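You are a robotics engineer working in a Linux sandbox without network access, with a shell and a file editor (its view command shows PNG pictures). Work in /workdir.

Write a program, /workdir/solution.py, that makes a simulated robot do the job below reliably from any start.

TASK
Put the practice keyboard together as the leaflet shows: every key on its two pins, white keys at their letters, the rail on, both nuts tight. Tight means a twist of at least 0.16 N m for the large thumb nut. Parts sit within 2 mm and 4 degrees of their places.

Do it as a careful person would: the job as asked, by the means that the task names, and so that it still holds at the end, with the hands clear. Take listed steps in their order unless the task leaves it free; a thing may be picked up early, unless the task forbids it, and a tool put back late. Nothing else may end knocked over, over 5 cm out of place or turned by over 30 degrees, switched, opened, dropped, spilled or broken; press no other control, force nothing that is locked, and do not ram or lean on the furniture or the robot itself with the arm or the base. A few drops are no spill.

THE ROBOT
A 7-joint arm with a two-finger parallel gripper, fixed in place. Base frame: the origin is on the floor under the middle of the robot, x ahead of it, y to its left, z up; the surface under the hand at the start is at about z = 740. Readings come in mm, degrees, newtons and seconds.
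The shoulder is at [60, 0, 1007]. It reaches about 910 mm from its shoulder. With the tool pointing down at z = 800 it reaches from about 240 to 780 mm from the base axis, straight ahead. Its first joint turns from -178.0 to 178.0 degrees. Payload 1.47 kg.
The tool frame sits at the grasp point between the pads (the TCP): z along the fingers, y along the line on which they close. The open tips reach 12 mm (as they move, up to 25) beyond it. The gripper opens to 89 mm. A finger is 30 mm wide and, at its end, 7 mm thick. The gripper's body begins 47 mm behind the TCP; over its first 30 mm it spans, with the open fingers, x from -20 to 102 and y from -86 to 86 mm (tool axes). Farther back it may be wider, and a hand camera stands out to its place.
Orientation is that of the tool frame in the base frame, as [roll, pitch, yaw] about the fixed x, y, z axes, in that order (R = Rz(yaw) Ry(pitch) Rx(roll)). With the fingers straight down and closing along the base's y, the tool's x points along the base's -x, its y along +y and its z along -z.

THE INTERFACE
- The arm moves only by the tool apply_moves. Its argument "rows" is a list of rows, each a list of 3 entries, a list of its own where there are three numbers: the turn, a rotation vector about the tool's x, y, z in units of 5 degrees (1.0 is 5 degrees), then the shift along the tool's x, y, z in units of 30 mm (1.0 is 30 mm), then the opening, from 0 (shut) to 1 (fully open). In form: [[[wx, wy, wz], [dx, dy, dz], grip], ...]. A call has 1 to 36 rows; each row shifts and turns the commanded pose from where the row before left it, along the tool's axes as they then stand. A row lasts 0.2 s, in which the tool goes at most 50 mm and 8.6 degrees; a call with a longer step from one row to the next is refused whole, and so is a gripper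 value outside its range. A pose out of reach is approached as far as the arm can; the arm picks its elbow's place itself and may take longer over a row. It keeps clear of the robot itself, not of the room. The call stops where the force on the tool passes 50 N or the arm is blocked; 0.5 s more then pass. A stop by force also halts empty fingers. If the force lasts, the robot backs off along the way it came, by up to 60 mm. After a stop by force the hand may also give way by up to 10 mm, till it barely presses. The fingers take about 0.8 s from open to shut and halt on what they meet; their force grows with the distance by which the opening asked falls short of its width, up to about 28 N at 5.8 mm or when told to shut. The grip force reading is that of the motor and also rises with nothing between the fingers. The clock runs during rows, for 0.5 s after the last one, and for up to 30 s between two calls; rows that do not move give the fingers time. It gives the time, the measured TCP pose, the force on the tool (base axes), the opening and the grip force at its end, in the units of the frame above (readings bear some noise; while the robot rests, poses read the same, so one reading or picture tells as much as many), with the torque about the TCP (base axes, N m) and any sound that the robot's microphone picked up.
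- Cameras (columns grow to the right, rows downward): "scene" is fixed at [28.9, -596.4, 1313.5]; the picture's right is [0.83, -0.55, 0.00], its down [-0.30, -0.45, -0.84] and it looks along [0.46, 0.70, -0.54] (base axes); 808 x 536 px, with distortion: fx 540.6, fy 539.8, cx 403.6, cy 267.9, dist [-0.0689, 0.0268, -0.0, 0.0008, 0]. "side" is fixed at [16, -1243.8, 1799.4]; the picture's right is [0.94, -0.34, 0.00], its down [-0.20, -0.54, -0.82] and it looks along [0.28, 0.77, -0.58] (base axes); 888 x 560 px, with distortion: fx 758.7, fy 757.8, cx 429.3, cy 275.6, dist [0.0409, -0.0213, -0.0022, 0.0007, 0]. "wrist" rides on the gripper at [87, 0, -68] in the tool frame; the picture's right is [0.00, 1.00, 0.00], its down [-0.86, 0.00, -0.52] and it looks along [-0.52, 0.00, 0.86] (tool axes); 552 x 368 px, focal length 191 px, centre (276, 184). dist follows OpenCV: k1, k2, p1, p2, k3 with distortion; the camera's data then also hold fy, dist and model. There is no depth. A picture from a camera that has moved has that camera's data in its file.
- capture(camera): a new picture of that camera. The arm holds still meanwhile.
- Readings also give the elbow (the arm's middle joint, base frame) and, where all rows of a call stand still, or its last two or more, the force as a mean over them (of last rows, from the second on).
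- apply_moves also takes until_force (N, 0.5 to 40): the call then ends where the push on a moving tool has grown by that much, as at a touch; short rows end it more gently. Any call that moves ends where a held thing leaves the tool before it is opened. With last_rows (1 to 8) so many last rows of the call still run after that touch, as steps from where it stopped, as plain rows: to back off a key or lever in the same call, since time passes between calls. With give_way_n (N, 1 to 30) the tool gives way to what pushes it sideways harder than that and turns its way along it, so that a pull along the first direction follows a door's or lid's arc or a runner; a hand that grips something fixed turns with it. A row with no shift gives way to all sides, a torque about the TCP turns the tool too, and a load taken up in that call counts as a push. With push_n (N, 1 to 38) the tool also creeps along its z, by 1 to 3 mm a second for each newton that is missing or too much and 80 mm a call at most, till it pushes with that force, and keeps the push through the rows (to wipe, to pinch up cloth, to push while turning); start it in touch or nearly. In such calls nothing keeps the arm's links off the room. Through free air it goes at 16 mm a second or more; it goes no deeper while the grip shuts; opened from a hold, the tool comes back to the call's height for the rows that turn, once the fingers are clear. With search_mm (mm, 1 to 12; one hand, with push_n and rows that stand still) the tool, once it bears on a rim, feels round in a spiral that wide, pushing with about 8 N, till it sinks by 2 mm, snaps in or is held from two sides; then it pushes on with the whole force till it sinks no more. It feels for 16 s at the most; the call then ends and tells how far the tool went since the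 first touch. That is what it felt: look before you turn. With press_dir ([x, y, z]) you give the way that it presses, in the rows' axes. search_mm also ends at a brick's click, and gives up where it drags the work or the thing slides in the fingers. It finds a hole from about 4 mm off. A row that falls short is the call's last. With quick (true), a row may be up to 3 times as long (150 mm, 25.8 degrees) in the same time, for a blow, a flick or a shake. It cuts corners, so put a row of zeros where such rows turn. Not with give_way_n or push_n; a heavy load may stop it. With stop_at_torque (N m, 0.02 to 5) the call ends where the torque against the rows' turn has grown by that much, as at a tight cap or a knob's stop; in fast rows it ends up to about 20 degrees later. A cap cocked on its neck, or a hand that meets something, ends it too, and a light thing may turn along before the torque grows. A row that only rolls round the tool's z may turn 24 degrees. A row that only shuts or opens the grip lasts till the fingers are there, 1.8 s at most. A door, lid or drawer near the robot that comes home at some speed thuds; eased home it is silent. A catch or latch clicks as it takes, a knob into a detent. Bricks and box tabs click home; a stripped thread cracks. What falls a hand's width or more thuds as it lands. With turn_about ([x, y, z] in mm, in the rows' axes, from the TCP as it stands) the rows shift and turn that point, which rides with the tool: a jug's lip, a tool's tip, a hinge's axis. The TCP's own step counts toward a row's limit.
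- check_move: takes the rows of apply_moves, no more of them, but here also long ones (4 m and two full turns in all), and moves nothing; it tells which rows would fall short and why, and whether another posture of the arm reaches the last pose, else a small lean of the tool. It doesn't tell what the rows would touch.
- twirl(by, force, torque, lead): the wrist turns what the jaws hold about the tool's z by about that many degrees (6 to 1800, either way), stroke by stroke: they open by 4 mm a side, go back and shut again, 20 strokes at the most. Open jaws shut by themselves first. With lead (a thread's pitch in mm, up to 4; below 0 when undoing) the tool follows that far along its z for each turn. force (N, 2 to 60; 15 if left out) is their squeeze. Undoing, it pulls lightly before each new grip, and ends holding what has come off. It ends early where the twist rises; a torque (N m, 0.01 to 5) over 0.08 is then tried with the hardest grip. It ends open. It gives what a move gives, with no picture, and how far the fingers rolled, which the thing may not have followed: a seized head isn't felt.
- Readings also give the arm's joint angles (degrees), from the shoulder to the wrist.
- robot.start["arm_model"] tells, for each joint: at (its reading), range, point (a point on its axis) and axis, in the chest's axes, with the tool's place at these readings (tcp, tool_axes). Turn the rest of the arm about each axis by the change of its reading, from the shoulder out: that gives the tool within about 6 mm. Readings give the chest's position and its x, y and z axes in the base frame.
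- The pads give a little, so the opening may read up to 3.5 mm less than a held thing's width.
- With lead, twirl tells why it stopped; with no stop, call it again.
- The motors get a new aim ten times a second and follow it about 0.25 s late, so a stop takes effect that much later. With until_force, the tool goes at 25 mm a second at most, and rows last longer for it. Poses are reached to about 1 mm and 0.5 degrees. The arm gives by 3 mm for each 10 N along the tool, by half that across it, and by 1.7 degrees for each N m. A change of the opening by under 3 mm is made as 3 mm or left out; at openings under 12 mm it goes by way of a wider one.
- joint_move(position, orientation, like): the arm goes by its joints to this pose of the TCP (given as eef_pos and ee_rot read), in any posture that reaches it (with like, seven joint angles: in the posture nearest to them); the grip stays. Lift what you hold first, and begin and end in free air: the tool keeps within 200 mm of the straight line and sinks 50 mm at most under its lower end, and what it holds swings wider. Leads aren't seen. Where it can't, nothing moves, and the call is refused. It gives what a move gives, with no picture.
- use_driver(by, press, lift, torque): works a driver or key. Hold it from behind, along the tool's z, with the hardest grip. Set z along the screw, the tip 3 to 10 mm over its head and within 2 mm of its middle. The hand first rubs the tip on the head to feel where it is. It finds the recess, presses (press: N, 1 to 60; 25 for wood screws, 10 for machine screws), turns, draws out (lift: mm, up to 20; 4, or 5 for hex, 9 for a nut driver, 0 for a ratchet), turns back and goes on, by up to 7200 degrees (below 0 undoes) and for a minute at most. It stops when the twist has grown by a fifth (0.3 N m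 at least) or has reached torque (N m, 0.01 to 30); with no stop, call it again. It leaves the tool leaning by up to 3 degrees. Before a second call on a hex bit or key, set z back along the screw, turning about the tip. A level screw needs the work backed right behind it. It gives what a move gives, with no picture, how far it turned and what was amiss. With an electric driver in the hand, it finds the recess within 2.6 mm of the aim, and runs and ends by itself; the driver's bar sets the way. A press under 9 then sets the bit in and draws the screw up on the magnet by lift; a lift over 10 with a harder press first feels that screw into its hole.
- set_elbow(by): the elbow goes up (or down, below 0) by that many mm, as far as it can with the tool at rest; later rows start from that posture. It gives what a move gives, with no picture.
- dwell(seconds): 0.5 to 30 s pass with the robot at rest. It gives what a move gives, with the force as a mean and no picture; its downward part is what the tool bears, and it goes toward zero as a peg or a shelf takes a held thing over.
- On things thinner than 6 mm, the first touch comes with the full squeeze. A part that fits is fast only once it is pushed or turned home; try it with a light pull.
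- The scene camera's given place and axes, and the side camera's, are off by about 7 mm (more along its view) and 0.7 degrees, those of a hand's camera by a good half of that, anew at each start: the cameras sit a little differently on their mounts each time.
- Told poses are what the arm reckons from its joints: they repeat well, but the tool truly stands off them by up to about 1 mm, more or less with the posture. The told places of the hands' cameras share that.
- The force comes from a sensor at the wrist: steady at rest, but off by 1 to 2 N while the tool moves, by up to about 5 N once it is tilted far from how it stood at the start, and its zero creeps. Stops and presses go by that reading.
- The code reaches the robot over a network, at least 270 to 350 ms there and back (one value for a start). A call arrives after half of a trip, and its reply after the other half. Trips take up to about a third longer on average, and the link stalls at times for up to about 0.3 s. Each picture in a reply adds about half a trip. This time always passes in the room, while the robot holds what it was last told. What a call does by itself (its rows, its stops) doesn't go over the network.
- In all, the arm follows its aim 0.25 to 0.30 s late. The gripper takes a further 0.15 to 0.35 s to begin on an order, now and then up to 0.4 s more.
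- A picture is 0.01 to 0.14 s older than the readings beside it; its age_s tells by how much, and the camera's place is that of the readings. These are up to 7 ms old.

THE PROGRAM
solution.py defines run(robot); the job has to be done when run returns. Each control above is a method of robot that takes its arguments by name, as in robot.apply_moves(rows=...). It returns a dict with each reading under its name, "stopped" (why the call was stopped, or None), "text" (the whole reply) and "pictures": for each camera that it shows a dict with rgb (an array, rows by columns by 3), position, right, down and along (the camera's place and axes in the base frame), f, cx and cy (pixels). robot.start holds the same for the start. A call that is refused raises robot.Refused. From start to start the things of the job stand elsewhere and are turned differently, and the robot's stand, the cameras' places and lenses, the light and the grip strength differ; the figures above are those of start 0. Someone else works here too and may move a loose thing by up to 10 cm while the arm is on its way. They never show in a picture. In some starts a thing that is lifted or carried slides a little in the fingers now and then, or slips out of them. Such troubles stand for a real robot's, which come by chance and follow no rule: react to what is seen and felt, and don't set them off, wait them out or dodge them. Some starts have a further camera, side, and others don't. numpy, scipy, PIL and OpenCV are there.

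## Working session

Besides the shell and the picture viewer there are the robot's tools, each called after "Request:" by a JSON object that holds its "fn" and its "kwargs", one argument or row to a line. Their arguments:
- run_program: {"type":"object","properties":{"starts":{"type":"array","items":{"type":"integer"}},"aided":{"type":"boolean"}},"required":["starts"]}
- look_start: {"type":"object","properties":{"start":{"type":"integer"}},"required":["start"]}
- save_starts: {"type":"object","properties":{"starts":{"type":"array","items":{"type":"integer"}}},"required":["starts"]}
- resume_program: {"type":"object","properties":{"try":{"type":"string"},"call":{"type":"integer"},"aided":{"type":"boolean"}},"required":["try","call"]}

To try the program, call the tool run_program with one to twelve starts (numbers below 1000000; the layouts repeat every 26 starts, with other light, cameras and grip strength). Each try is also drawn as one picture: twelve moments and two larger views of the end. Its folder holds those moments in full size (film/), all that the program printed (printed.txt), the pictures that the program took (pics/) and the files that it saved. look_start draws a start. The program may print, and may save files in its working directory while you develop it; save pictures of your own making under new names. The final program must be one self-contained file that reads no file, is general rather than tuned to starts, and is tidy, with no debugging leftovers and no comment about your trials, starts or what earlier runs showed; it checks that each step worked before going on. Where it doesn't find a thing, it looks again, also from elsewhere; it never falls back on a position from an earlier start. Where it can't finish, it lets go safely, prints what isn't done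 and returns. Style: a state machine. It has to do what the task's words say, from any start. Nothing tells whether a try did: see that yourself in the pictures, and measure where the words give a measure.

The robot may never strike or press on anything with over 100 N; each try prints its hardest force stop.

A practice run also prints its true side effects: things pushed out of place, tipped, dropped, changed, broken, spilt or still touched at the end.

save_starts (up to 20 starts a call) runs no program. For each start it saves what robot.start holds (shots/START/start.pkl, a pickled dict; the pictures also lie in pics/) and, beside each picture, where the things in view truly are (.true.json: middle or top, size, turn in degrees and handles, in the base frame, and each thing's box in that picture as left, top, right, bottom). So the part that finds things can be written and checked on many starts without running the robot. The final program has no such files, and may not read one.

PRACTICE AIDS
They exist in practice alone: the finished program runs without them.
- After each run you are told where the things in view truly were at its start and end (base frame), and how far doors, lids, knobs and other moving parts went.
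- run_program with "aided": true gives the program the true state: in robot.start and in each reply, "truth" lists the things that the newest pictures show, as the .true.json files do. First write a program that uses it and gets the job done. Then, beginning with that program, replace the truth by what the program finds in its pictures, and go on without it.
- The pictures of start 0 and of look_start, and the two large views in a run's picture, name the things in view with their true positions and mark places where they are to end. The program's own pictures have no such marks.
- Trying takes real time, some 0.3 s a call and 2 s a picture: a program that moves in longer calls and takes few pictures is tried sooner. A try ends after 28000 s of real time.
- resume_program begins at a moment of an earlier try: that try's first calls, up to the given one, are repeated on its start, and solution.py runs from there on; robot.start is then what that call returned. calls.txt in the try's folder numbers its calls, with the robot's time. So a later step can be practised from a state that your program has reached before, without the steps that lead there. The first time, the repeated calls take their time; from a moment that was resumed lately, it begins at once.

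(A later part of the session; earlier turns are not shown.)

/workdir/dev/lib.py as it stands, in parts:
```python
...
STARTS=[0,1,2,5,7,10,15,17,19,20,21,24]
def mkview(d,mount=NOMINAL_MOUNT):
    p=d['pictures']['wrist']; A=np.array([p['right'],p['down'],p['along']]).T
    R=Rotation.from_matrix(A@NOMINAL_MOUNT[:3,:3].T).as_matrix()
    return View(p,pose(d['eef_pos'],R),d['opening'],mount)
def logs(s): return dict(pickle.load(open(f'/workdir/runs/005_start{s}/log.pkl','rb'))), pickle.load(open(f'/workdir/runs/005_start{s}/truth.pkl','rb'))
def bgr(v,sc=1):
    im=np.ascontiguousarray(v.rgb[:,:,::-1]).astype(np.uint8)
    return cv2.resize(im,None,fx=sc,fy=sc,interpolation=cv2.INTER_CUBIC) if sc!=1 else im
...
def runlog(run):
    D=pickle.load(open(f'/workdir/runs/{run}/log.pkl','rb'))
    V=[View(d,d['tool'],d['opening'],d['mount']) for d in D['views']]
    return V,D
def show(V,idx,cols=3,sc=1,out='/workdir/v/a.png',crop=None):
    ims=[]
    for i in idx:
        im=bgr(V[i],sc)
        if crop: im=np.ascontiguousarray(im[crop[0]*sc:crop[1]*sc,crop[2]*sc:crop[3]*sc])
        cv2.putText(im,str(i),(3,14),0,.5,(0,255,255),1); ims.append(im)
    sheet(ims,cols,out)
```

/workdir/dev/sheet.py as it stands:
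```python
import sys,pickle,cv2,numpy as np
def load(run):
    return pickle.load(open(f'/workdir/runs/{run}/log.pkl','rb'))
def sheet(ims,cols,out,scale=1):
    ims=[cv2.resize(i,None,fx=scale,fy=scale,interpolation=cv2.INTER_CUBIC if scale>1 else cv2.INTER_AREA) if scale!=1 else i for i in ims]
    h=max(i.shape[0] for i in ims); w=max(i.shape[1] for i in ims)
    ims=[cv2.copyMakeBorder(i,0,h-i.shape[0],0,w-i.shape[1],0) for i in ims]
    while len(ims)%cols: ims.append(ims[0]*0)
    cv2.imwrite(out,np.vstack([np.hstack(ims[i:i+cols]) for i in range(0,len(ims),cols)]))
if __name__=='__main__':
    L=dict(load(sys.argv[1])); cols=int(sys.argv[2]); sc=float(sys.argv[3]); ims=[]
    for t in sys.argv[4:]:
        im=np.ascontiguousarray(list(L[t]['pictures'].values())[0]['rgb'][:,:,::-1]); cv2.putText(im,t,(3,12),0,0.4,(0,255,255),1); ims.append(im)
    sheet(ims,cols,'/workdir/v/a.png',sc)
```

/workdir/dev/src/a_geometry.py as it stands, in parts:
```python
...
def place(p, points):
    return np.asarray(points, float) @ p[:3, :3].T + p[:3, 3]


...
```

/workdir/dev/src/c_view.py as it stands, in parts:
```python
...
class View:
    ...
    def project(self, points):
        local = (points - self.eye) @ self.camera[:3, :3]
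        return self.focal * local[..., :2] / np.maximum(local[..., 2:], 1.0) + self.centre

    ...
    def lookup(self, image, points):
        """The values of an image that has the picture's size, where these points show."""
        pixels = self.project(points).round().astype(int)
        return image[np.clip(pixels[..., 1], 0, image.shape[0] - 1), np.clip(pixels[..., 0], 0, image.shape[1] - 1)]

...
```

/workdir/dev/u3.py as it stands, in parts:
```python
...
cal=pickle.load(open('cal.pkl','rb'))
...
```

```bash
cd /workdir/dev && cat src/d_arm.py dbg.py e1.py lib.py
```

```text
# --------------------------------------------------------------------------------------------------- arm

FULL_OPENING = 88.8
TIP = 25.4


class Kinematics:
    """The arm's joints, to tell what it reaches with its elbow up."""

    def __init__(self, start):
        model, axes = start["arm_model"], np.array(start["chest axes"])
        self.zero, self.limits = np.radians(model["at"]), np.radians(model["range"])
        self.points = np.array(model["point"]) @ axes + start["chest position"]
        self.axes = np.array(model["axis"]) @ axes
        self.axes /= np.linalg.norm(self.axes, axis=1, keepdims=True)
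        self.tool, self.shoulder = tool_pose(start), self.points[1]

    def azimuth(self, at):
        return math.degrees(math.atan2(at[1, 3] - self.shoulder[1], at[0, 3] - self.shoulder[0]))

    def forward(self, joints):
        chain, points, axes = np.eye(4), [], []
        turns = Rotation.from_rotvec(self.axes * (joints - self.zero)[:, None]).as_matrix()
        for point, axis, turned in zip(self.points, self.axes, turns):
            points.append(place(chain, point))
            axes.append(chain[:3, :3] @ axis)
            chain = chain @ pose(point - turned @ point, turned)
        return chain @ self.tool, np.array(points), np.array(axes)

    def solve(self, target):
        """The joint angles for a pose of the tool, or None if it is out of easy reach."""
        azimuth, free = self.azimuth(target), [0, 1, 3, 4, 5, 6]
        joints = np.radians([azimuth, 12, 0, 108, 0, 58, wrap(azimuth - heading(target))])
        for _ in range(25):
            tool, points, axes = self.forward(joints)
            error = np.r_[(target[:3, 3] - tool[:3, 3]) / 300, Rotation.from_matrix(target[:3, :3] @ tool[:3, :3].T).as_rotvec()]
            if np.abs(error).max() < 1e-3:
                inside = (joints > self.limits[:, 0] + 0.1).all() and (joints < self.limits[:, 1] - 0.1).all()
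                return np.degrees(joints) if inside and joints[3] > math.radians(40) else None
            jacobian = np.vstack([np.cross(axes, tool[:3, 3] - points).T / 300, axes.T])[:, free]
            step = jacobian.T @ np.linalg.solve(jacobian @ jacobian.T + 1e-4 * np.eye(6), error)
            joints[free] += step * min(1.0, 0.4 / np.abs(step).max())
        return None

    def reaches(self, *targets):
        return all(self.solve(target) is not None for target in targets)


def tool_pose(reading):
    return pose(reading["eef_pos"], Rotation.from_euler("xyz", reading["ee_rot"], degrees=True).as_matrix())


def blend(a, b, share):
    """The pose that lies this share of the way from a to b."""
    return a @ twist(between(a, b) * share)


class Arm:
    """Moves the tool between poses, and keeps track of the pose that was last commanded."""

    def __init__(self, robot):
        self.robot, self.reading = robot, robot.start
        self.kinematics = Kinematics(robot.start)
        self.aim, self.asked = self.tool, FULL_OPENING
        self.mount = NOMINAL_MOUNT

    @property
    def tool(self):
        return tool_pose(self.reading)

    @property
    def opening(self):
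        return self.reading["opening"]

    @property
    def force(self):
        return np.array(self.reading["contact_force"])

    def follow(self, poses, **options):
        """Runs one row for each pose. Tells whether all of them ran."""
        for first in range(0, len(poses), 36):
            path = [self.aim, *poses[first:first + 36]]
            steps = [between(a, b) for a, b in zip(path, path[1:])]
            rows = [[(step[3:] / 5).tolist(), (step[:3] / 30).tolist(), self.asked / FULL_OPENING] for step in steps]
            self.reading = self.robot.apply_moves(rows=rows, **options)
            self.aim = path[-1]
            if self.reading["stopped"] or self.strayed():
                fine = [blend(a, b, share) for a, b in zip(path, path[1:]) for share in np.linspace(0, 1, 11)]
                self.aim = min(fine, key=lambda at: np.linalg.norm(between(at, self.tool)))
                if self.strayed():
                    self.aim = self.tool
                return False
        return True

    def strayed(self):
        miss = between(self.aim, self.tool)
        return np.linalg.norm(miss[:3]) > 3 or np.linalg.norm(miss[3:]) > 2

    def move(self, *targets, step=48.0):
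        """Goes along straight lines through the poses, slowing down at each."""
        poses = []
        for a, b in zip([self.aim, *targets], targets):
            way = between(a, b)
            count = math.ceil(1.5 * max(np.linalg.norm(way[:3]) / step, np.linalg.norm(way[3:]) / 8.4, 0.1))
            poses += [blend(a, b, share * share * (3 - 2 * share)) for share in np.arange(1, count + 1) / count] + [b]
        return self.follow(poses)

    def feel(self, target, force, step=3.0):
        """Creeps toward a pose till it is there or touches something. Tells whether it got there."""
        count = max(1, math.ceil(np.linalg.norm(between(self.aim, target)[:3]) / step))
        return self.follow([blend(self.aim, target, share) for share in np.arange(1, count + 1) / count], until_force=force)

    def grip(self, opening):
        self.asked = opening
        self.follow([self.aim] * 2)

    def swing(self, target):
        """Goes to a pose by the joints, into the posture with the elbow up."""
        joints = self.kinematics.solve(target)
        self.reading = self.robot.joint_move(
            position=target[:3, 3].tolist(), like=joints.tolist(),
            orientation=Rotation.from_matrix(target[:3, :3]).as_euler("xyz", degrees=True).tolist())
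        self.aim = self.tool if self.reading["stopped"] else target
        return not self.reading["stopped"]

    def look(self):
        picture = self.robot.capture(camera="wrist")["pictures"]["wrist"]
        axes = np.array([picture["right"], picture["down"], picture["along"]]).T @ NOMINAL_MOUNT[:3, :3].T
        return View(picture, pose(self.reading["eef_pos"], Rotation.from_matrix(axes).as_matrix()), self.opening, self.mount)


# ---- development hooks
import pickle as _pk
np.set_printoptions(precision=2, suppress=True, linewidth=170)
_LOG = []
_look = Arm.look
def _dbg_look(self):
    v = _look(self)
    _LOG.append(dict(rgb=v.rgb.astype(np.uint8), f=v.focal, cx=v.centre[0] + .5, cy=v.centre[1] + .5, tool=v.tool, opening=v.opening, mount=self.mount, clock=self.reading['clock'], tag=globals().get('_TAG', '')))
    print(f'   [pic {len(_LOG) - 1}]')
    return v
Arm.look = _dbg_look
def _dump(**extra):
    _pk.dump(dict(views=_LOG, **extra), open('log.pkl', 'wb'))


def pull_in(arm, at):
    while not arm.kinematics.reaches(at):
        d = at[:3, 3] - arm.kinematics.shoulder; d[2] = 0
        at = shift(*(-15 * d / np.linalg.norm(d))) @ at
    return at

def setup(robot):
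    arm = Arm(robot); K = arm.kinematics
    az = K.azimuth(arm.tool)
    arm.swing(on_table(*K.shoulder[:2], az) @ shift(380, 0, 340) @ DOWN @ turn(Y, 28)); arm.move(arm.aim)
    v = arm.look(); fr = search(v, FRAME, most=1)[0]
    arm.move(fr @ shift(0, 0, 220) @ DOWN @ turn(Y, 20))
    v = arm.look(); c3 = v
    f = max((fit([v], FRAME, p, (8, 8, 6, .5, .5, 4), (8, 5, 3, 1.5)) for p in search(v, FRAME, most=3)), key=lambda f: f.match)
    fr = on_table(*f.at[:2, 3], heading(f.at)); print('c3', f.match, f.at[:3, 3])
    V = []
    for x, y, a in ((-20, 20, 90), (30, 0, 0), (-20, -20, -90), (-40, 0, 0)):
        arm.move(fr @ shift(x, y, 130) @ turn(Z, a) @ DOWN); V.append(arm.look())
    f = fit(V, FRAME, fr, (8, 8, 0, .1, .1, 2), (12, 9, 6, 4, 2.5, 1.5, 1.5), mount=NOMINAL_MOUNT, mount_spread=(5, 5, 5, .7, .7, .7))
    arm.mount = f.mount; print('cal', f.match, between(fr, f.at), between(NOMINAL_MOUNT, f.mount), f.at[:3, 3], heading(f.at)); fr = f.at
    c3.remount(arm.mount); parts = find_parts(c3, fr)
    for y in (180, 420, -180, -420):
        arm.move(pull_in(arm, fr @ shift(20, y, 260) @ DOWN @ turn(Y, 22))); parts += find_parts(arm.look(), fr)
    parts = distinct(parts); print([(p.name, between(fr, p.at)[[0, 1, 5]].round(), round(p.trust, 2)) for p in parts], arm.reading['joint angles'])
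    return arm, fr, parts

def place_key(arm, fr, parts, placed, seat, gx, tipz, relz, pitch, err=(0, 0, 0)):
    K = arm.kinematics; G = shift(gx, 0, tipz + TIP) @ DOWN
    c = [p for p in parts if p.name == seat.letter and K.reaches(p.at @ G, raised(p.at @ G, 90)) and abs(wrap(heading(p.at) - heading(fr))) < 60]
    if not c: print('skip', seat.letter); return fr
    part = min(c, key=lambda p: np.linalg.norm(p.at[:3, 3] - fr[:3, 3])); parts.remove(part); M = part.model
    arm.asked = 30; up = arm.aim.copy(); up[2, 3] = max(up[2, 3], 880)
    arm.move(up, raised(part.at @ G, 95))
    for h in (45, 45):
        v = arm.look(); c = [p for p in find_parts(v, fr) if p.name == seat.letter]
        if not c: print('lost'); return fr
        new = min(c, key=lambda p: np.linalg.norm(p.at[:3, 3] - part.at[:3, 3])); d = between(part.at, new.at); part = new
        print(seat.letter, 'seen', d[[0, 1, 5]], round(part.trust, 2))
        arm.asked = 19
        if np.abs(d).max() < 1.5 and arm.aim[2, 3] < 840: break
        arm.move(raised(part.at @ G, h))
    ok = arm.feel(part.at @ G, 6, 5); print(' down', ok, between(part.at @ G, arm.tool), arm.force)
    arm.grip(0); print(' grip', arm.opening, arm.reading['grip_force'], arm.force)
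    hand = inverse(arm.tool) @ part.at
    S = shift(seat.x, seat.y)
    ok = arm.move(raised(arm.aim, 88), fr @ S @ shift(z=88) @ inverse(hand), fr @ S @ shift(z=70) @ inverse(hand), step=35)
    print(' carried', ok, arm.reading['stopped'], arm.opening, arm.force, arm.reading['joint angles'])
    if arm.opening < 8: print(' DROPPED'); arm.look(); return fr
    v = arm.look(); k = fit([v], M, v.tool @ hand, (4, 1, 3, 1, 3, 1), (6, 4, 2.5, 1.5)); print(' hand', between(v.tool @ hand, k.at), round(k.match, 2), k.count)
    hand = inverse(v.tool) @ k.at
    f = fit([v], FRAME, fr, (1, 1, .3, .1, .1, .3), (2.5, 1.5), solids=[(k.at, M)] + placed); print(' frame', between(fr, f.at), round(f.match, 2), f.count)
    def T(z): return f.at @ S @ shift(err[0], err[1], z) @ turn(Z, err[2]) @ turn(Y, -pitch) @ inverse(hand)
    arm.move(T(64)); print(' over', between(T(64), arm.tool), arm.force)
    ok = arm.feel(T(relz), 3, 2.5); print(' insert', ok, between(f.at @ S, arm.tool @ hand), arm.force, arm.reading['torque'], arm.reading['stopped'])
    arm.grip(17); print(' released', arm.opening, arm.force)
    arm.move(raised(arm.aim, 45))
    v = arm.look(); rest = f.at @ S @ shift(z=KEY_REST)
    k = fit([v], M, rest, (2, 1, 6, 1, 3, 1), (6, 4, 2.5, 1.5), solids=placed); print(' rest', between(rest, k.at), round(k.match, 2))
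    placed.append((k.at, M))
    return fr

def run(robot):
    arm, fr, parts = setup(robot); placed = []
    try:
        for seat, (relz, pitch) in zip(BLACK_SEATS, ((31, 0), (36, 0), (42.5, 0), (42.5, 2.5), (31, 0))):
            print('--- black', relz, pitch); place_key(arm, fr, parts, placed, seat, 3 if relz < 42 else 0, 17, relz, pitch)
        for seat, (relz, pitch) in zip(WHITE_SEATS, ((42.5, 2), (42.5, 0), (42.5, 2), (42.5, 2), (42.5, 3), (42.5, 1), (42.5, 2))):
            print('--- white', relz, pitch); place_key(arm, fr, parts, placed, seat, 0, 19, relz, pitch)
    finally:
        _dump(frame=fr)
import glob,pickle,sys
exec(''.join(open(f).read() for f in sorted(glob.glob('/workdir/dev/src/*.py'))))
np.set_printoptions(precision=2,suppress=True,linewidth=160)
from sheet import sheet
STARTS=[0,1,2,5,7,10,15,17,19,20,21,24]
def mkview(d,mount=NOMINAL_MOUNT):
    p=d['pictures']['wrist']; A=np.array([p['right'],p['down'],p['along']]).T
    R=Rotation.from_matrix(A@NOMINAL_MOUNT[:3,:3].T).as_matrix()
    return View(p,pose(d['eef_pos'],R),d['opening'],mount)
def logs(s): return dict(pickle.load(open(f'/workdir/runs/005_start{s}/log.pkl','rb'))), pickle.load(open(f'/workdir/runs/005_start{s}/truth.pkl','rb'))
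def bgr(v,sc=1):
    im=np.ascontiguousarray(v.rgb[:,:,::-1]).astype(np.uint8)
    return cv2.resize(im,None,fx=sc,fy=sc,interpolation=cv2.INTER_CUBIC) if sc!=1 else im
def draw(im,v,model,at,sc,solids=(),reach=1.5):
    seen,ok,tg,n=v.find_edges(at,model.edges,reach,[(at,model),*solids]); uv=v.project(place(at,model.edges[:,:3]))
    for p,q,o,s in zip(uv,tg,ok,seen):
        if s:
            e=np.linalg.norm(p-q); p=((p+.5)*sc-.5).round().astype(int)
            cv2.circle(im,tuple(map(int,p)),1,(255,0,255) if not o else (0,255,0) if e<.6 else (0,0,255),-1)
    return im
def outline(im,v,sc):
    c,_=cv2.findContours(cv2.resize((~v.clear).astype(np.uint8),None,fx=sc,fy=sc,interpolation=cv2.INTER_NEAREST),cv2.RETR_LIST,cv2.CHAIN_APPROX_NONE); cv2.drawContours(im,c,-1,(255,255,0),1); return im
def runlog(run):
    D=pickle.load(open(f'/workdir/runs/{run}/log.pkl','rb'))
    V=[View(d,d['tool'],d['opening'],d['mount']) for d in D['views']]
    return V,D
def show(V,idx,cols=3,sc=1,out='/workdir/v/a.png',crop=None):
    ims=[]
    for i in idx:
        im=bgr(V[i],sc)
        if crop: im=np.ascontiguousarray(im[crop[0]*sc:crop[1]*sc,crop[2]*sc:crop[3]*sc])
        cv2.putText(im,str(i),(3,14),0,.5,(0,255,255),1); ims.append(im)
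    sheet(ims,cols,out)
```

View /workdir/start0/pics/000_scene.png

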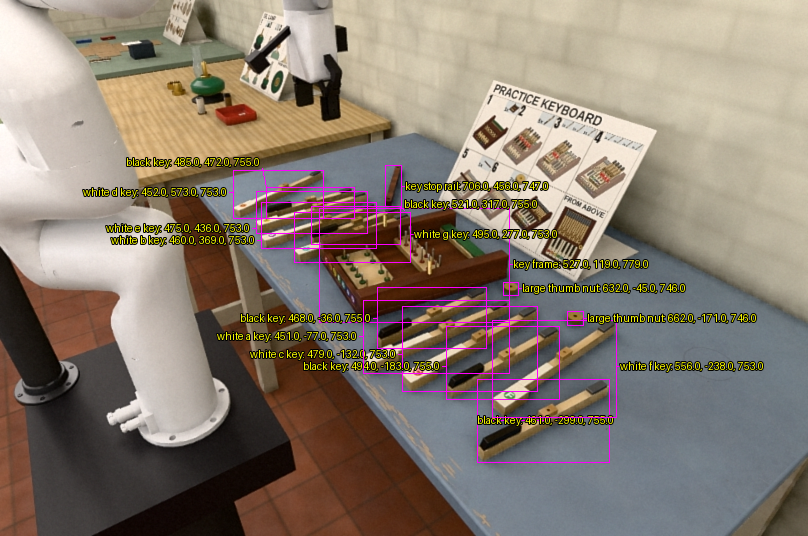

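```bash
cd /workdir && ls runs runs/006_start10 shots | head -90; cat runs/006_start10/printed.txt | head -120
```

```text
runs:
003_start0
004_start0
005_start0
005_start1
005_start10
005_start15
005_start17
005_start19
005_start2
005_start20
005_start21
005_start24
005_start5
005_start7
006_start10
006_start16
007_start10

runs/006_start10:
calls.txt
film
film.png
log.pkl
pics
printed.txt
solution.py

shots:
0
1
10
11
12
13
14
15
16
17
18
19
2
20
21
22
23
24
25
3
4
5
6
7
8
9
   [pic 0]
   [pic 1]
c3 0.9300567107750473 [497.72 113.83 738.  ]
   [pic 2]
   [pic 3]
   [pic 4]
   [pic 5]
cal 0.9011446409989594 [ 6.43 -3.13  0.   -0.05  0.    0.49] [ 2.06 -5.83 -2.91 -0.05  0.16 -0.46] [504.13 110.67 740.  ] 0.26173375760517276
   [pic 6]
   [pic 7]
   [pic 8]
   [pic 9]
[('F', array([ -32., -365.,   -2.]), np.float64(3.3)), ('black', array([ -4., 205.,  -0.]), np.float64(3.3)), ('B', array([-20., 248.,  -2.]), np.float64(3.3)), ('C', array([  -5., -237.,    0.]), np.float64(3.3)), ('G', array([-29., 164.,   4.]), np.float64(3.3)), ('A', array([ -21., -192.,    2.]), np.float64(3.3)), ('D', array([-16., 430.,  -2.]), np.float64(3.29)), ('black', array([ -76., -442.,    5.]), np.float64(3.29)), ('rail', array([174., 276.,  88.]), np.float64(3.27)), ('E', array([-18., 318.,  -2.]), np.float64(3.27)), ('black', array([ -68., -303.,   14.]), np.float64(3.26)), ('nut', array([ 192., -111.,   -0.]), np.float64(3.12)), ('black', array([-57., 375.,  -1.]), np.float64(3.1)), ('black', array([ -28., -141.,    2.]), np.float64(3.1)), ('nut', array([ 297., -149.,   -0.]), np.float64(3.09))] [-8.2, 4.6, -30.3, 112.7, 21.4, 47.8, -50.7]
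--- black 31 0
   [pic 10]
black seen [0.05 0.96 0.04] 2.9
   [pic 11]
black seen [-0.06 -0.36 -0.08] 3.07
 down True [ 0.15 -0.68 -0.2   0.1  -0.   -0.07] [-0.2  0.1  0.3]
 grip 12.4 28.1 [-0.1  0.2  0.4]
 carried True None 12.4 [ 0.   0.  -0.3] [19.3, 14.9, 0.7, 118.2, 0.0, 46.8, 19.7]
   [pic 12]
 hand [ 0.63  0.67  1.5  -0.42 -0.27  0.1 ] 0.86 71
 frame [ 0.32  0.22  0.36  0.01  0.   -0.08] 0.85 323
 over [-0.18 -1.04  0.22  0.11 -0.13 -0.25] [ 0.1  0.  -0.3]
 insert False [ 0.22  0.45 57.8   0.02  0.13  0.25] [-0.2 -0.5 -0.5] [-0.02, 0.02, 0.01] stopped in row 5: the force on the tool changed by as much as was asked; the commanded pose now lies on the row's line, as far along as the tool got
 released 17.2 [ 0.1 -0.1  0.4]
   [pic 13]
 rest [-0.17 -0.47 -0.53  0.07 -0.54  0.12] 1.0
--- black 36 0
   [pic 14]
black seen [0.35 0.26 0.03] 3.1
   [pic 15]
black seen [ 0.1  -0.42  0.12] 2.87
 down True [-0.07 -1.03 -0.3   0.2  -0.1   0.05] [0.1 0.1 0.4]
 grip 12.4 27.6 [0.2 0.2 0.5]
 carried True None 12.4 [-0.1 -0.1 -0.2] [16.3, 13.4, 0.7, 120.2, 0.2, 46.4, 16.6]
   [pic 16]
 hand [ 0.46  1.11  1.05 -0.14 -0.38 -0.05] 0.86 73
 frame [ 0.39  0.06  0.01 -0.01  0.05 -0.01] 0.86 285
 over [-0.01 -1.23 -0.1  -0.09  0.23 -0.06] [ 0.  -0.1 -0.2]
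 insert False [ 0.06  0.86 58.4  -0.09 -0.23  0.06] [-0.6 -0.4  0.4] [0.0, 0.04, 0.01] stopped in row 5: the force on the tool changed by as much as was asked; the commanded pose now lies on the row's line, as far along as the tool got
 released 17.2 [-0.1  0.   0.4]
   [pic 17]
 rest [-0.83  0.24 -0.32 -0.22 -0.56  0.28] 0.99
--- black 42.5 0
   [pic 18]
black seen [ 0.28  2.29 -0.21] 3.1
   [pic 19]
black seen [ 0.11  0.25 -0.01] 2.83
 down True [ 0.24 -0.75 -0.5  -0.   -0.2  -0.19] [-0.1  0.1  0.3]
 grip 12.4 27.7 [0.  0.  0.4]
 carried True None 12.4 [-0.1  0.  -0.2] [12.5, 11.3, -0.2, 123.0, 0.2, 45.9, 11.6]
   [pic 20]
 hand [ 0.61  0.82  1.27 -0.18 -0.22  0.19] 0.83 70
 frame [ 0.1  -0.03  0.23 -0.02  0.04 -0.04] 0.77 202
 over [-0.43 -1.2   0.16  0.09  0.06 -0.18] [ 0.   0.  -0.1]
 insert True [-0.04  0.52 42.85 -0.01  0.04  0.08] [-0.3 -1.6 -0.6] [-0.07, -0.01, 0.0] None
 released 17.2 [-0.1  0.   0.2]
   [pic 21]
 rest [-0.72  0.03 12.12 -1.05  2.02 -0.02] 1.0
--- black 42.5 2.5
   [pic 22]
black seen [ 0.58  0.51 -0.04] 3.3
   [pic 23]
black seen [ 0.12 -0.09  0.  ] 3.3
 down True [-0.9  -1.31 -0.4   0.    0.1  -0.25] [0.  0.  0.6]
 grip 12.4 28.0 [0.  0.  0.6]
 carried True None 12.4 [ 0.   0.  -0.2] [9.9, 10.0, -0.6, 124.8, 0.4, 45.0, 8.6]
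   [pic 24]
 hand [ 0.16  1.41  1.13 -0.22 -0.    0.31] 0.93 78
 frame [ 0.1  -0.02  0.08 -0.11 -0.01  0.09] 0.7 148
 over [-0.74 -1.41  0.04  0.23 -0.01 -0.1 ] [ 0.   0.2 -0.2]
 insert False [ 0.06  1.52 59.64  0.13 -2.49  0.1 ] [-0.4 -0.4  0.2] [-0.01, 0.0, 0.0] stopped in row 4: the force on the tool changed by as much as was asked; the commanded pose now lies on the row's line, as far along as the tool got
 released 17.2 [0.  0.  0.6]
   [pic 25]
 rest [-0.47  0.   -0.28 -0.08 -0.45  0.2 ] 1.0
--- black 31 0
   [pic 26]
black seen [ 0.13  1.78 -0.03] 2.9
   [pic 27]
black seen [0.18 0.32 0.01] 2.9
 down True [-0.52 -0.81 -0.5  -0.1  -0.    0.  ] [ 0.1 -0.1  0.4]
 grip 12.4 28.1 [-0.1 -0.1  0.4]
 carried True None 12.0 [-0.1  0.  -0.2] [8.1, 10.0, -2.0, 124.8, 0.5, 45.1, 5.3]
   [pic 28]
 hand [ 0.56  0.77  1.42 -0.28 -0.37  0.01] 0.96 81
 frame [ 0.28 -0.14 -0.03 -0.04 -0.07  0.07] 0.58 103
 over [-0.63 -1.12 -0.13 -0.09 -0.2  -0.17] [ 0.   0.1 -0.1]
 insert False [-0.8   0.77 42.55 -0.09  0.2   0.18] [-0.2 -1.2 -0.5] [-0.02, -0.01, 0.01] stopped in row 11: the force on the tool changed by as much as was asked; the commanded pose now lies on the row's line, as far along as the tool got
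 released 17.2 [0.  0.  0.3]
   [pic 29]
 rest [ 0.04 -0.29  0.62  0.09 -0.98 -0.21] 1.0
--- white 42.5 2
   [pic 30]
C seen [-0.21  1.67 -0.18] 3.27
   [pic 31]
C seen [ 0.03  0.64 -0.  ] 3.2
 down True [-0.72 -0.92 -0.3  -0.    0.2   0.06] [-0.1 -0.1  0.5]
 grip 12.4 27.6 [0.  0.  0.5]
 carried True None 12.0 [ 0.2  0.  -0.2] [16.5, 12.3, 6.3, 121.3, -2.0, 46.4, 23.9]
   [pic 32]
 hand [ 0.67  0.95  1.2  -0.7   0.27 -0.04] 0.99 134
 frame [ 0.18  0.02  0.47 -0.05  0.03 -0.06] 0.86 147
 over [-0.97 -1.46 -0.39  0.1  -0.24  0.08] [-0.2  0.1 -0.1]
 insert False [-0.76  1.77 59.75  0.   -1.76 -0.08] [-0.7 -0.3  1.1] [0.0, -0.01, 0.01] stopped in row 4: the force on the tool changed by as much as was asked; the commanded pose now lies on the row's line, as far along as the tool got
 released 17.2 [-0.2 -0.1  0.4]
   [pic 33]
 rest [ 1.17  1.89 -0.33 -0.86  1.96 -1.02] 0.5
--- white 42.5 0
   [pic 34]
D seen [ 0.51  0.29 -0.01] 3.28
   [pic 35]
D seen [ 0.22 -0.14 -0.05] 3.26
 down True [-1.39 -1.08  0.    0.1  -0.1  -0.  ] [0.  0.  0.4]
 grip 12.4 27.6 [-0.1  0.   0.3]
 carried False None 19.6 [-4.   3.6 12.8] [14.1, 10.1, 5.5, 122.9, -0.6, 46.9, 20.6]
   [pic 36]
 hand [ 2.13  0.28  1.54 -0.74 -2.02 -1.32] 0.23 36
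 frame [-0.03 -0.16  0.28 -0.02  0.01 -0.  ] 0.81 140
```

```bash
cd /workdir/dev && cat u3.py lay.py sheet.py; python - <<'E'
from lib import *
V,D=runlog('006_start10')
show(V,[0,1,6,7,8,9],3)
E
```

```text
from lib import *
cal=pickle.load(open('cal.pkl','rb'))
def ortho(v,at,ex,ey,o,xr,yr,s):
    xs=np.arange(xr[0],xr[1],1/s)+.5/s; ys=np.arange(yr[0],yr[1],1/s)+.5/s
    P=np.asarray(o,float)+xs[None,:,None]*np.asarray(ex)+ys[:,None,None]*np.asarray(ey)
    uv=v.project(place(at,P)).astype(np.float32); im=cv2.remap(bgr(v),uv,None,cv2.INTER_CUBIC)
    for x in range(int(np.ceil(xr[0]/5))*5,int(xr[1]),5):
        for y in range(int(np.ceil(yr[0]/5))*5,int(yr[1]),5):
            c=int(round((x-xr[0])*s)); r=int(round((y-yr[0])*s)); im[max(r-1,0):r+1,max(c-1,0):c+1]=(255,255,0)
            if x%10==0: cv2.putText(im,str(x),(c-8,10),0,0.35,(255,255,0),1)
            if y%10==0: cv2.putText(im,str(y),(0,r+3),0,0.35,(255,255,0),1)
    return im
if __name__=='__main__':
  ims=[]
  for s in (0,10):
    L,T=logs(s); at,m=cal[s]
    v1,v2,v0=[mkview(L[t],m) for t in ('c1','c2','c0')]
    ims+=[ortho(v1,at,X,Y,(0,0,78),(-30,0),(80,110),9),ortho(v2,at,X,Y,(0,0,78),(-30,0),(-110,-80),9),ortho(v1,at,X,-Z,(0,-95,0),(-30,0),(-82,-48),9),ortho(v0,at,X,Y,(0,0,78),(-30,0),(80,110),9),ortho(v0,at,X,Y,(0,0,78),(-30,0),(-110,-80),9)]
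  sheet(ims,5,'/workdir/v/a.png')
import json,numpy as np,math
for s in range(26):
    T={}
    import glob
    th=None
    best=[]
    for f in glob.glob(f'/workdir/shots/{s}/pics/*.true.json'):
        t=json.load(open(f))['things']
        if len(t)>len(best): best=t
    fr=[t for t in best if t['name']=='key frame'][0]; h=math.radians(fr['yaw']+90); c=np.array(fr['centre'][:2])
    R=np.array([[math.cos(h),-math.sin(h)],[math.sin(h),math.cos(h)]])
    o=[]
    for t in best:
        if t is fr: continue
        p=np.array(t['centre'][:2]); uv=R.T@(p-c); r=np.hypot(p[0]-60,p[1]); az=math.degrees(math.atan2(p[1],p[0]-60))
        nm=t['name'].replace('white ','').replace(' key','').replace('black','#').replace('key stop ','').replace('large thumb ','')
        o.append((uv[1],f"{nm}({uv[0]:.0f},{uv[1]:.0f},{(t['yaw']-fr['yaw']+180)%360-180:.0f})"+(f"r{r:.0f}" if r>690 or r<300 else '')))
    print(s,len(best),'fr',c,fr['yaw']+90,' '.join(x[1] for x in sorted(o)))
import sys,pickle,cv2,numpy as np
def load(run):
    return pickle.load(open(f'/workdir/runs/{run}/log.pkl','rb'))
def sheet(ims,cols,out,scale=1):
    ims=[cv2.resize(i,None,fx=scale,fy=scale,interpolation=cv2.INTER_CUBIC if scale>1 else cv2.INTER_AREA) if scale!=1 else i for i in ims]
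    h=max(i.shape[0] for i in ims); w=max(i.shape[1] for i in ims)
    ims=[cv2.copyMakeBorder(i,0,h-i.shape[0],0,w-i.shape[1],0) for i in ims]
    while len(ims)%cols: ims.append(ims[0]*0)
    cv2.imwrite(out,np.vstack([np.hstack(ims[i:i+cols]) for i in range(0,len(ims),cols)]))
if __name__=='__main__':
    L=dict(load(sys.argv[1])); cols=int(sys.argv[2]); sc=float(sys.argv[3]); ims=[]
    for t in sys.argv[4:]:
        im=np.ascontiguousarray(list(L[t]['pictures'].values())[0]['rgb'][:,:,::-1]); cv2.putText(im,t,(3,12),0,0.4,(0,255,255),1); ims.append(im)
    sheet(ims,cols,'/workdir/v/a.png',sc)
```

View /workdir/v/a.png

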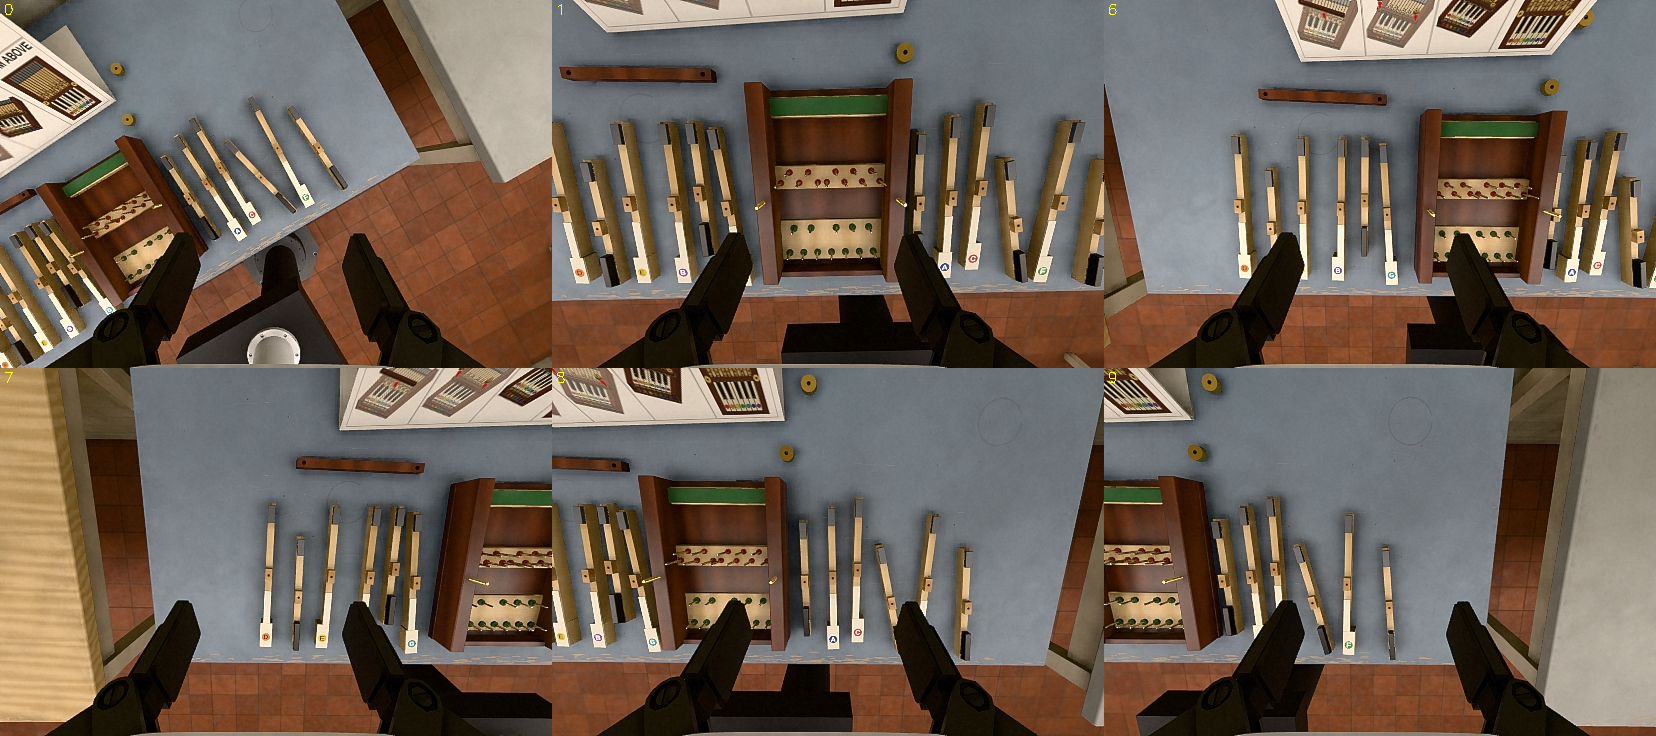

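```bash
cd /workdir/dev && python lay.py | cut -c1-420; python - <<'E'
import json,numpy as np,cv2
c=json.load(open('/workdir/start0/pics/000_scene.json')); print(c)
E
```

```text
0 16 fr [527. 119.] -8.0 #(-7,-423,4) f(78,-349,12) #(9,-304,9) nut(174,-268,70) c(-13,-255,10) a(-48,-205,6) #(-37,-162,9) nut(127,-148,135) g(-54,152,9) #(-33,195,10) b(-101,238,9) e(-96,307,8) #(-91,344,6) rail(130,359,-32)r791 d(-137,439,26)r694
1 16 fr [ 310. -287.] -43.0 #(168,-430,-7)r720 f(83,-372,-2) #(41,-309,3) nut(279,-308,57)r744 c(-16,-257,0) nut(185,-205,122) a(5,-205,-5) #(-9,-150,-7) g(51,152,-1) rail(240,183,-180) #(7,196,-2) b(4,246,-3) e(-4,317,3) #(63,372,-4) d(125,465,-27)
2 16 fr [359. 449.] 42.0 #(-9,-445,13) f(19,-364,6) #(18,-322,2) nut(179,-276,-8)r716 c(4,-254,-2) a(-39,-194,1) nut(198,-157,9)r721 #(-13,-149,3) g(-65,171,1) #(-32,212,3) b(-59,252,6) rail(151,290,12)r795 e(-81,312,3) #(-105,375,5) d(-62,458,-5)r750
3 16 fr [320. 344.] 49.0 #(81,-457,-20) f(-31,-370,-2) nut(206,-324,2)r701 #(48,-312,-4) c(-8,-251,-7) nut(159,-201,106) a(-13,-195,-3) #(-19,-149,-7) g(-11,153,-7) #(-7,205,-8) b(-5,257,-8) rail(310,270,-114)r798 e(25,309,-6) #(116,374,-17) d(141,452,-4)r747
4 16 fr [323. 414.] 41.0 #(60,-472,-1) f(23,-373,10) #(22,-322,2) c(-44,-270,3) nut(208,-260,-91) a(-55,-210,7) nut(175,-186,172) #(33,-154,7) g(-51,167,2) #(-71,214,6) b(-86,261,5) rail(111,285,4)r720 e(-53,314,7) #(-83,357,2) d(-64,437,14)r706
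5 16 fr [452. 343.] 50.0 #(3,-461,152)r749 f(-89,-364,-7) #(-23,-316,-3) c(-88,-268,-2) nut(179,-226,2)r758 nut(223,-224,165)r798 a(-48,-220,-3) #(26,-176,-8) g(-6,172,-5) #(-30,210,-4) rail(167,251,-7)r703 b(-31,276,-6) e(7,315,-6) #(-50,373,-8) d(-20,461,-22)
6 16 fr [370. 301.] 45.0 #(-20,-444,19) f(-19,-343,6) #(19,-269,-2) c(-9,-228,2) nut(267,-206,179)r730 nut(191,-201,-176) a(19,-170,0) #(25,-136,0) g(2,158,-9) rail(228,165,4) #(-4,227,-5) b(15,282,3) e(-25,339,-3) #(16,388,1) d(-1,466,-13)
7 16 fr [284. 397.] 48.0 #(88,-462,-3) f(-52,-365,2) #(2,-321,-3) c(27,-275,-9) nut(240,-232,55)r698 a(29,-211,-3) #(10,-151,4) nut(215,-128,-1) rail(220,151,7)r710 g(-9,171,1) #(-65,221,-2) b(4,258,-4) e(-2,306,1) #(37,352,-3) d(74,459,-32)r762
8 16 fr [386. 336.] 40.0 #(3,-440,23) f(-6,-356,0) nut(174,-295,141) #(-18,-294,7) c(-21,-249,2) nut(198,-247,-86)r693 a(-18,-202,5) #(-27,-156,7) g(-40,152,7) #(-86,191,4) rail(150,259,12) b(-58,264,13) e(-70,328,4) #(-126,393,-6) d(-32,515,-15)r711
9 16 fr [408. 379.] 41.0 #(11,-469,-19) f(59,-359,1) #(3,-321,3) c(33,-273,0) a(-48,-229,2) nut(249,-209,151)r775 nut(172,-205,90)r699 #(57,-142,1) g(-43,144,4) #(-82,176,4) b(-30,231,4) rail(141,270,3)r730 e(-55,296,4) #(-35,360,2) d(16,403,5)r701
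10 16 fr [504. 110.] 0.0 #(-73,-440,5) f(-39,-368,-2) #(-65,-300,14) c(-13,-239,0) a(-28,-189,2) nut(298,-148,-5)r743 #(-26,-140,2) nut(194,-110,-31) g(-37,162,4) #(-3,205,0) b(-28,254,-2) rail(174,276,-2)r729 e(-27,323,-2) #(-57,376,-1) d(-25,431,-2)
11 16 fr [411. 383.] 43.0 #(-45,-459,-3) f(20,-379,-2) #(-0,-321,2) nut(148,-300,25)r715 c(-35,-288,2) a(-47,-247,2) nut(129,-219,-9) #(16,-167,4) g(-42,142,2) #(16,192,3) b(-64,241,-4) rail(170,244,172)r744 e(-67,300,5) #(-66,359,-7) d(18,500,24)r761
12 16 fr [377. 347.] 42.0 #(132,-454,7)r726 f(32,-374,2) #(83,-320,-1) nut(189,-262,-6)r692 c(-5,-255,3) a(73,-199,3) #(57,-152,9) nut(208,-95,-52) g(4,145,3) #(26,197,6) b(11,247,6) rail(194,259,0)r728 e(-4,301,1) #(37,367,-6) d(71,514,-5)r777
13 16 fr [467.  67.] -6.0 #(-5,-440,11) f(73,-365,5) #(45,-295,12) c(-1,-250,9) nut(171,-222,15) a(-18,-191,6) #(-9,-155,7) nut(173,-139,61) g(-81,168,6) #(-23,216,4) b(-100,262,6) rail(132,274,2) e(-82,304,6) #(-107,341,5) d(-120,447,12)
14 16 fr [457. -80.] 4.0 #(-70,-506,-30)r692 f(-14,-377,5) #(36,-321,-3) c(-56,-270,-6) nut(133,-256,19) a(-45,-225,-4) nut(221,-214,44)r690 #(40,-169,-13) g(-5,169,-7) #(-15,211,-4) rail(209,227,-2) b(-14,266,-4) e(-4,315,0) #(-15,368,-7) d(80,416,0)
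15 16 fr [406. 304.] 45.0 #(165,-438,4)r780 f(-26,-374,1) #(37,-324,-2) c(-21,-259,2) nut(203,-244,92)r717 a(-47,-201,-2) nut(197,-161,-81) #(37,-154,0) g(-18,165,0) #(13,210,3) rail(170,258,0) b(-40,260,3) e(-18,315,-3) #(-35,363,-1) d(78,467,-13)r694
16 16 fr [415.   9.] 0.0 #(-6,-438,-9) f(33,-341,0) #(-1,-284,-6) nut(219,-264,-16) c(-16,-237,1) a(-1,-188,1) nut(210,-177,62) #(41,-138,1) g(58,137,0) #(29,203,4) b(-13,256,1) rail(190,321,-168) e(-10,336,6) #(71,474,-4) d(80,548,4)r707
17 16 fr [457.  76.] 3.0 #(-19,-425,-13) f(-49,-364,-6) #(-24,-316,-3) c(-42,-276,-6) nut(214,-251,8) a(-28,-225,-4) #(-81,-171,5) nut(186,-104,-158) g(-12,159,-7) #(4,201,-3) b(-17,252,1) rail(189,313,-170)r694 e(-28,318,0) #(-48,392,10) d(152,490,-20)r776
18 16 fr [417. -25.] -2.0 #(148,-422,0) f(7,-368,2) #(17,-309,4) nut(247,-299,167) c(73,-266,3) a(-7,-213,-1) nut(214,-186,-125) #(112,-143,0) g(-10,149,-1) #(19,192,1) rail(237,233,3) b(-18,242,4) e(-3,317,4) #(20,359,2) d(6,419,12)
19 16 fr [386. 321.] 45.0 #(64,-445,-1) f(83,-363,-2) #(-51,-304,3) nut(283,-274,107)r791 nut(147,-270,-62) c(-27,-246,-7) a(-28,-177,-1) #(-49,-133,2) g(-35,167,9) #(1,223,0) rail(148,243,5) b(-37,276,0) e(-43,336,-1) #(37,404,7) d(-30,503,18)
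20 16 fr [442. 272.] 46.0 #(-39,-443,-4) f(-27,-375,-7) #(-10,-321,-1) c(-53,-273,-6) nut(128,-256,-113) a(-47,-216,2) nut(156,-180,-70) #(21,-138,-1) g(-3,154,-3) #(9,198,-2) b(-10,268,-10) rail(271,275,-116)r756 e(-6,352,-5) #(150,425,10)r699 d(80,511,-169)
21 16 fr [470. 128.] -3.0 #(9,-466,21) f(-46,-366,-1) #(61,-299,1) nut(204,-260,-76) c(18,-257,3) a(-50,-221,2) nut(213,-198,-23) #(-33,-154,3) g(-51,150,7) #(-69,195,2) b(-64,244,7) e(-86,292,3) rail(128,312,0)r703 #(-76,333,5) d(-52,420,-10)
22 16 fr [405. 344.] 45.0 #(-46,-466,31) f(-25,-348,-2) #(-33,-305,-2) nut(189,-261,-24)r725 c(-59,-250,-3) nut(197,-207,49)r715 a(-32,-180,0) #(1,-134,2) g(-81,146,1) #(-34,195,2) b(-38,259,-1) rail(143,284,-4)r691 e(-50,336,1) #(-80,381,-3) d(8,472,-16)
23 16 fr [404. 339.] 44.0 #(158,-424,3)r766 f(33,-343,1) #(15,-297,6) nut(206,-292,-33)r746 c(2,-240,5) a(-7,-186,0) nut(163,-169,-28) #(-58,-145,3) g(-27,162,7) #(-23,224,3) b(-30,271,2) rail(201,291,13)r745 e(6,330,7) #(-21,391,2) d(50,491,153)r728
24 16 fr [360. 387.] 37.0 #(34,-466,1) f(23,-364,8) #(-2,-314,9) c(-4,-261,15) nut(183,-239,-14) a(-9,-205,8) #(-57,-165,9) nut(208,-71,-42) g(-83,161,7) #(-57,202,8) b(-106,231,7) e(-101,295,9) rail(128,308,9)r742 #(-115,338,4) d(0,461,20)r755
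25 16 fr [425.  69.] -3.0 #(30,-461,-4) f(62,-364,3) #(-17,-321,5) c(11,-264,6) nut(249,-237,-85) a(-30,-199,4) #(43,-158,5) nut(194,-143,19) g(-61,158,7) #(-36,218,3) b(-60,261,2) rail(150,297,-6) e(-89,313,-2) #(-34,379,5) d(21,446,8)
{'position': [28.9, -596.4, 1313.5], 'right': [0.8347, -0.5507, 0.0], 'down': [-0.2976, -0.4511, -0.8414], 'along': [0.4634, 0.7023, -0.5404], 'f': 540.6, 'cx': 403.6, 'cy': 267.9, 'fy': 539.8, 'dist': [-0.0689, 0.0268, -0.0, 0.0008, 0], 'model': 'radial', 'age_s': 0.084}
```

View /workdir/start0/pics/000_side.png

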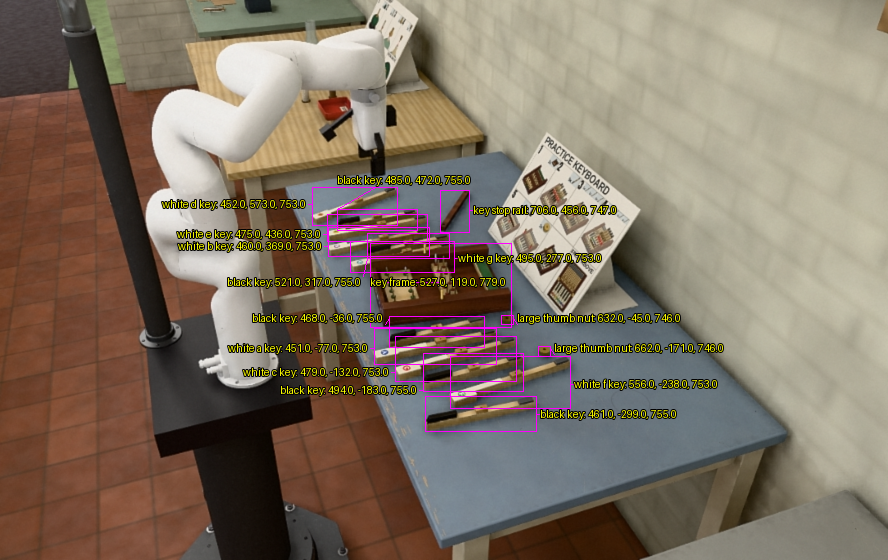

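```bash
cd /workdir/dev && cat > w1.py <<'E'
import json,numpy as np,cv2
np.set_printoptions(precision=0,suppress=True)
def ray(n,p):
    c=json.load(open(f'/workdir/start0/pics/000_{n}.json'))
    K=np.array([[c['f'],0,c['cx']],[0,c['fy'],c['cy']],[0,0,1]])
    x=cv2.undistortPoints(np.array([[p]],float),K,np.array(c['dist']))[0,0]
    d=x[0]*np.array(c['right'])+x[1]*np.array(c['down'])+np.array(c['along'])
    return np.array(c['position']),d/np.linalg.norm(d)
def tri(a,b):
    (p,d),(q,e)=ray('scene',a),ray('side',b); t=np.linalg.lstsq(np.c_[d,-e],q-p,rcond=None)[0]; return (p+t[0]*d+q+t[1]*e)/2,np.linalg.norm(p+t[0]*d-q-t[1]*e)
for n,a,b in [('bl',(447,222),(489,234)),('br',(578,292),(574,318)),('tl',(493,80),(546,133)),('tr',(656,128),(640,207)),('foot',(641,254),(637,305))]:
    p,d=ray('scene',a); print(n,tri(a,b),p+d*(740-p[2])/d[2])
E
python w1.py
cat > w2.py <<'E'
from lib import *
from u3 import ortho,cal
ims=[]
for s in STARTS:
    L,T=logs(s); at,m=cal[s]
    if s==0: print(list(L))
    V=[mkview(L[t],m) for t in L if t[0]=='s' and 'wrist' in L[t].get('pictures',{})]
    xs=np.arange(560,-560,-2.5); ys=np.arange(520,-200,-2.5)
    P=np.stack(np.broadcast_arrays(ys[:,None],xs[None,:],0.),-1); W=place(at,P)
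    best=np.zeros(P.shape[:2]+(3,),np.uint8); sc=np.full(P.shape[:2],1e9)
    for v in V:
        uv=v.project(W).astype(np.float32); im=cv2.remap(bgr(v),uv,None,cv2.INTER_LINEAR); ok=v.lookup(v.clear,W); d=np.linalg.norm(W-v.eye,axis=2)
        k=ok&(d<sc); best[k]=im[k]; sc[k]=d[k]
    cv2.putText(best,str(s),(3,14),0,.5,(0,255,255),1); ims.append(best)
sheet(ims,4,'/workdir/v/a.png')
E
python w2.py
```

```text
bl (array([757., 321., 705.]), np.float64(16.09420339518937)) [709. 256. 740.]
br (array([809., -51., 689.]), np.float64(3.4205744071669657)) [744. -97. 740.]
tl (array([ 875.,  305., 1011.]), np.float64(35.62378919899205)) [1687. 1206.  740.]
tr (array([ 899.,  -87., 1007.]), np.float64(28.6262584099079)) [1718.  412.  740.]
foot (array([940., -95., 742.]), np.float64(23.846648939828402)) [960. -77. 740.]
['high', 'c3', 'c0', 'c1', 'c2', 's0', 's1', 's2', 's3', 'a0', 'a1', 'a2', 'a3']
```

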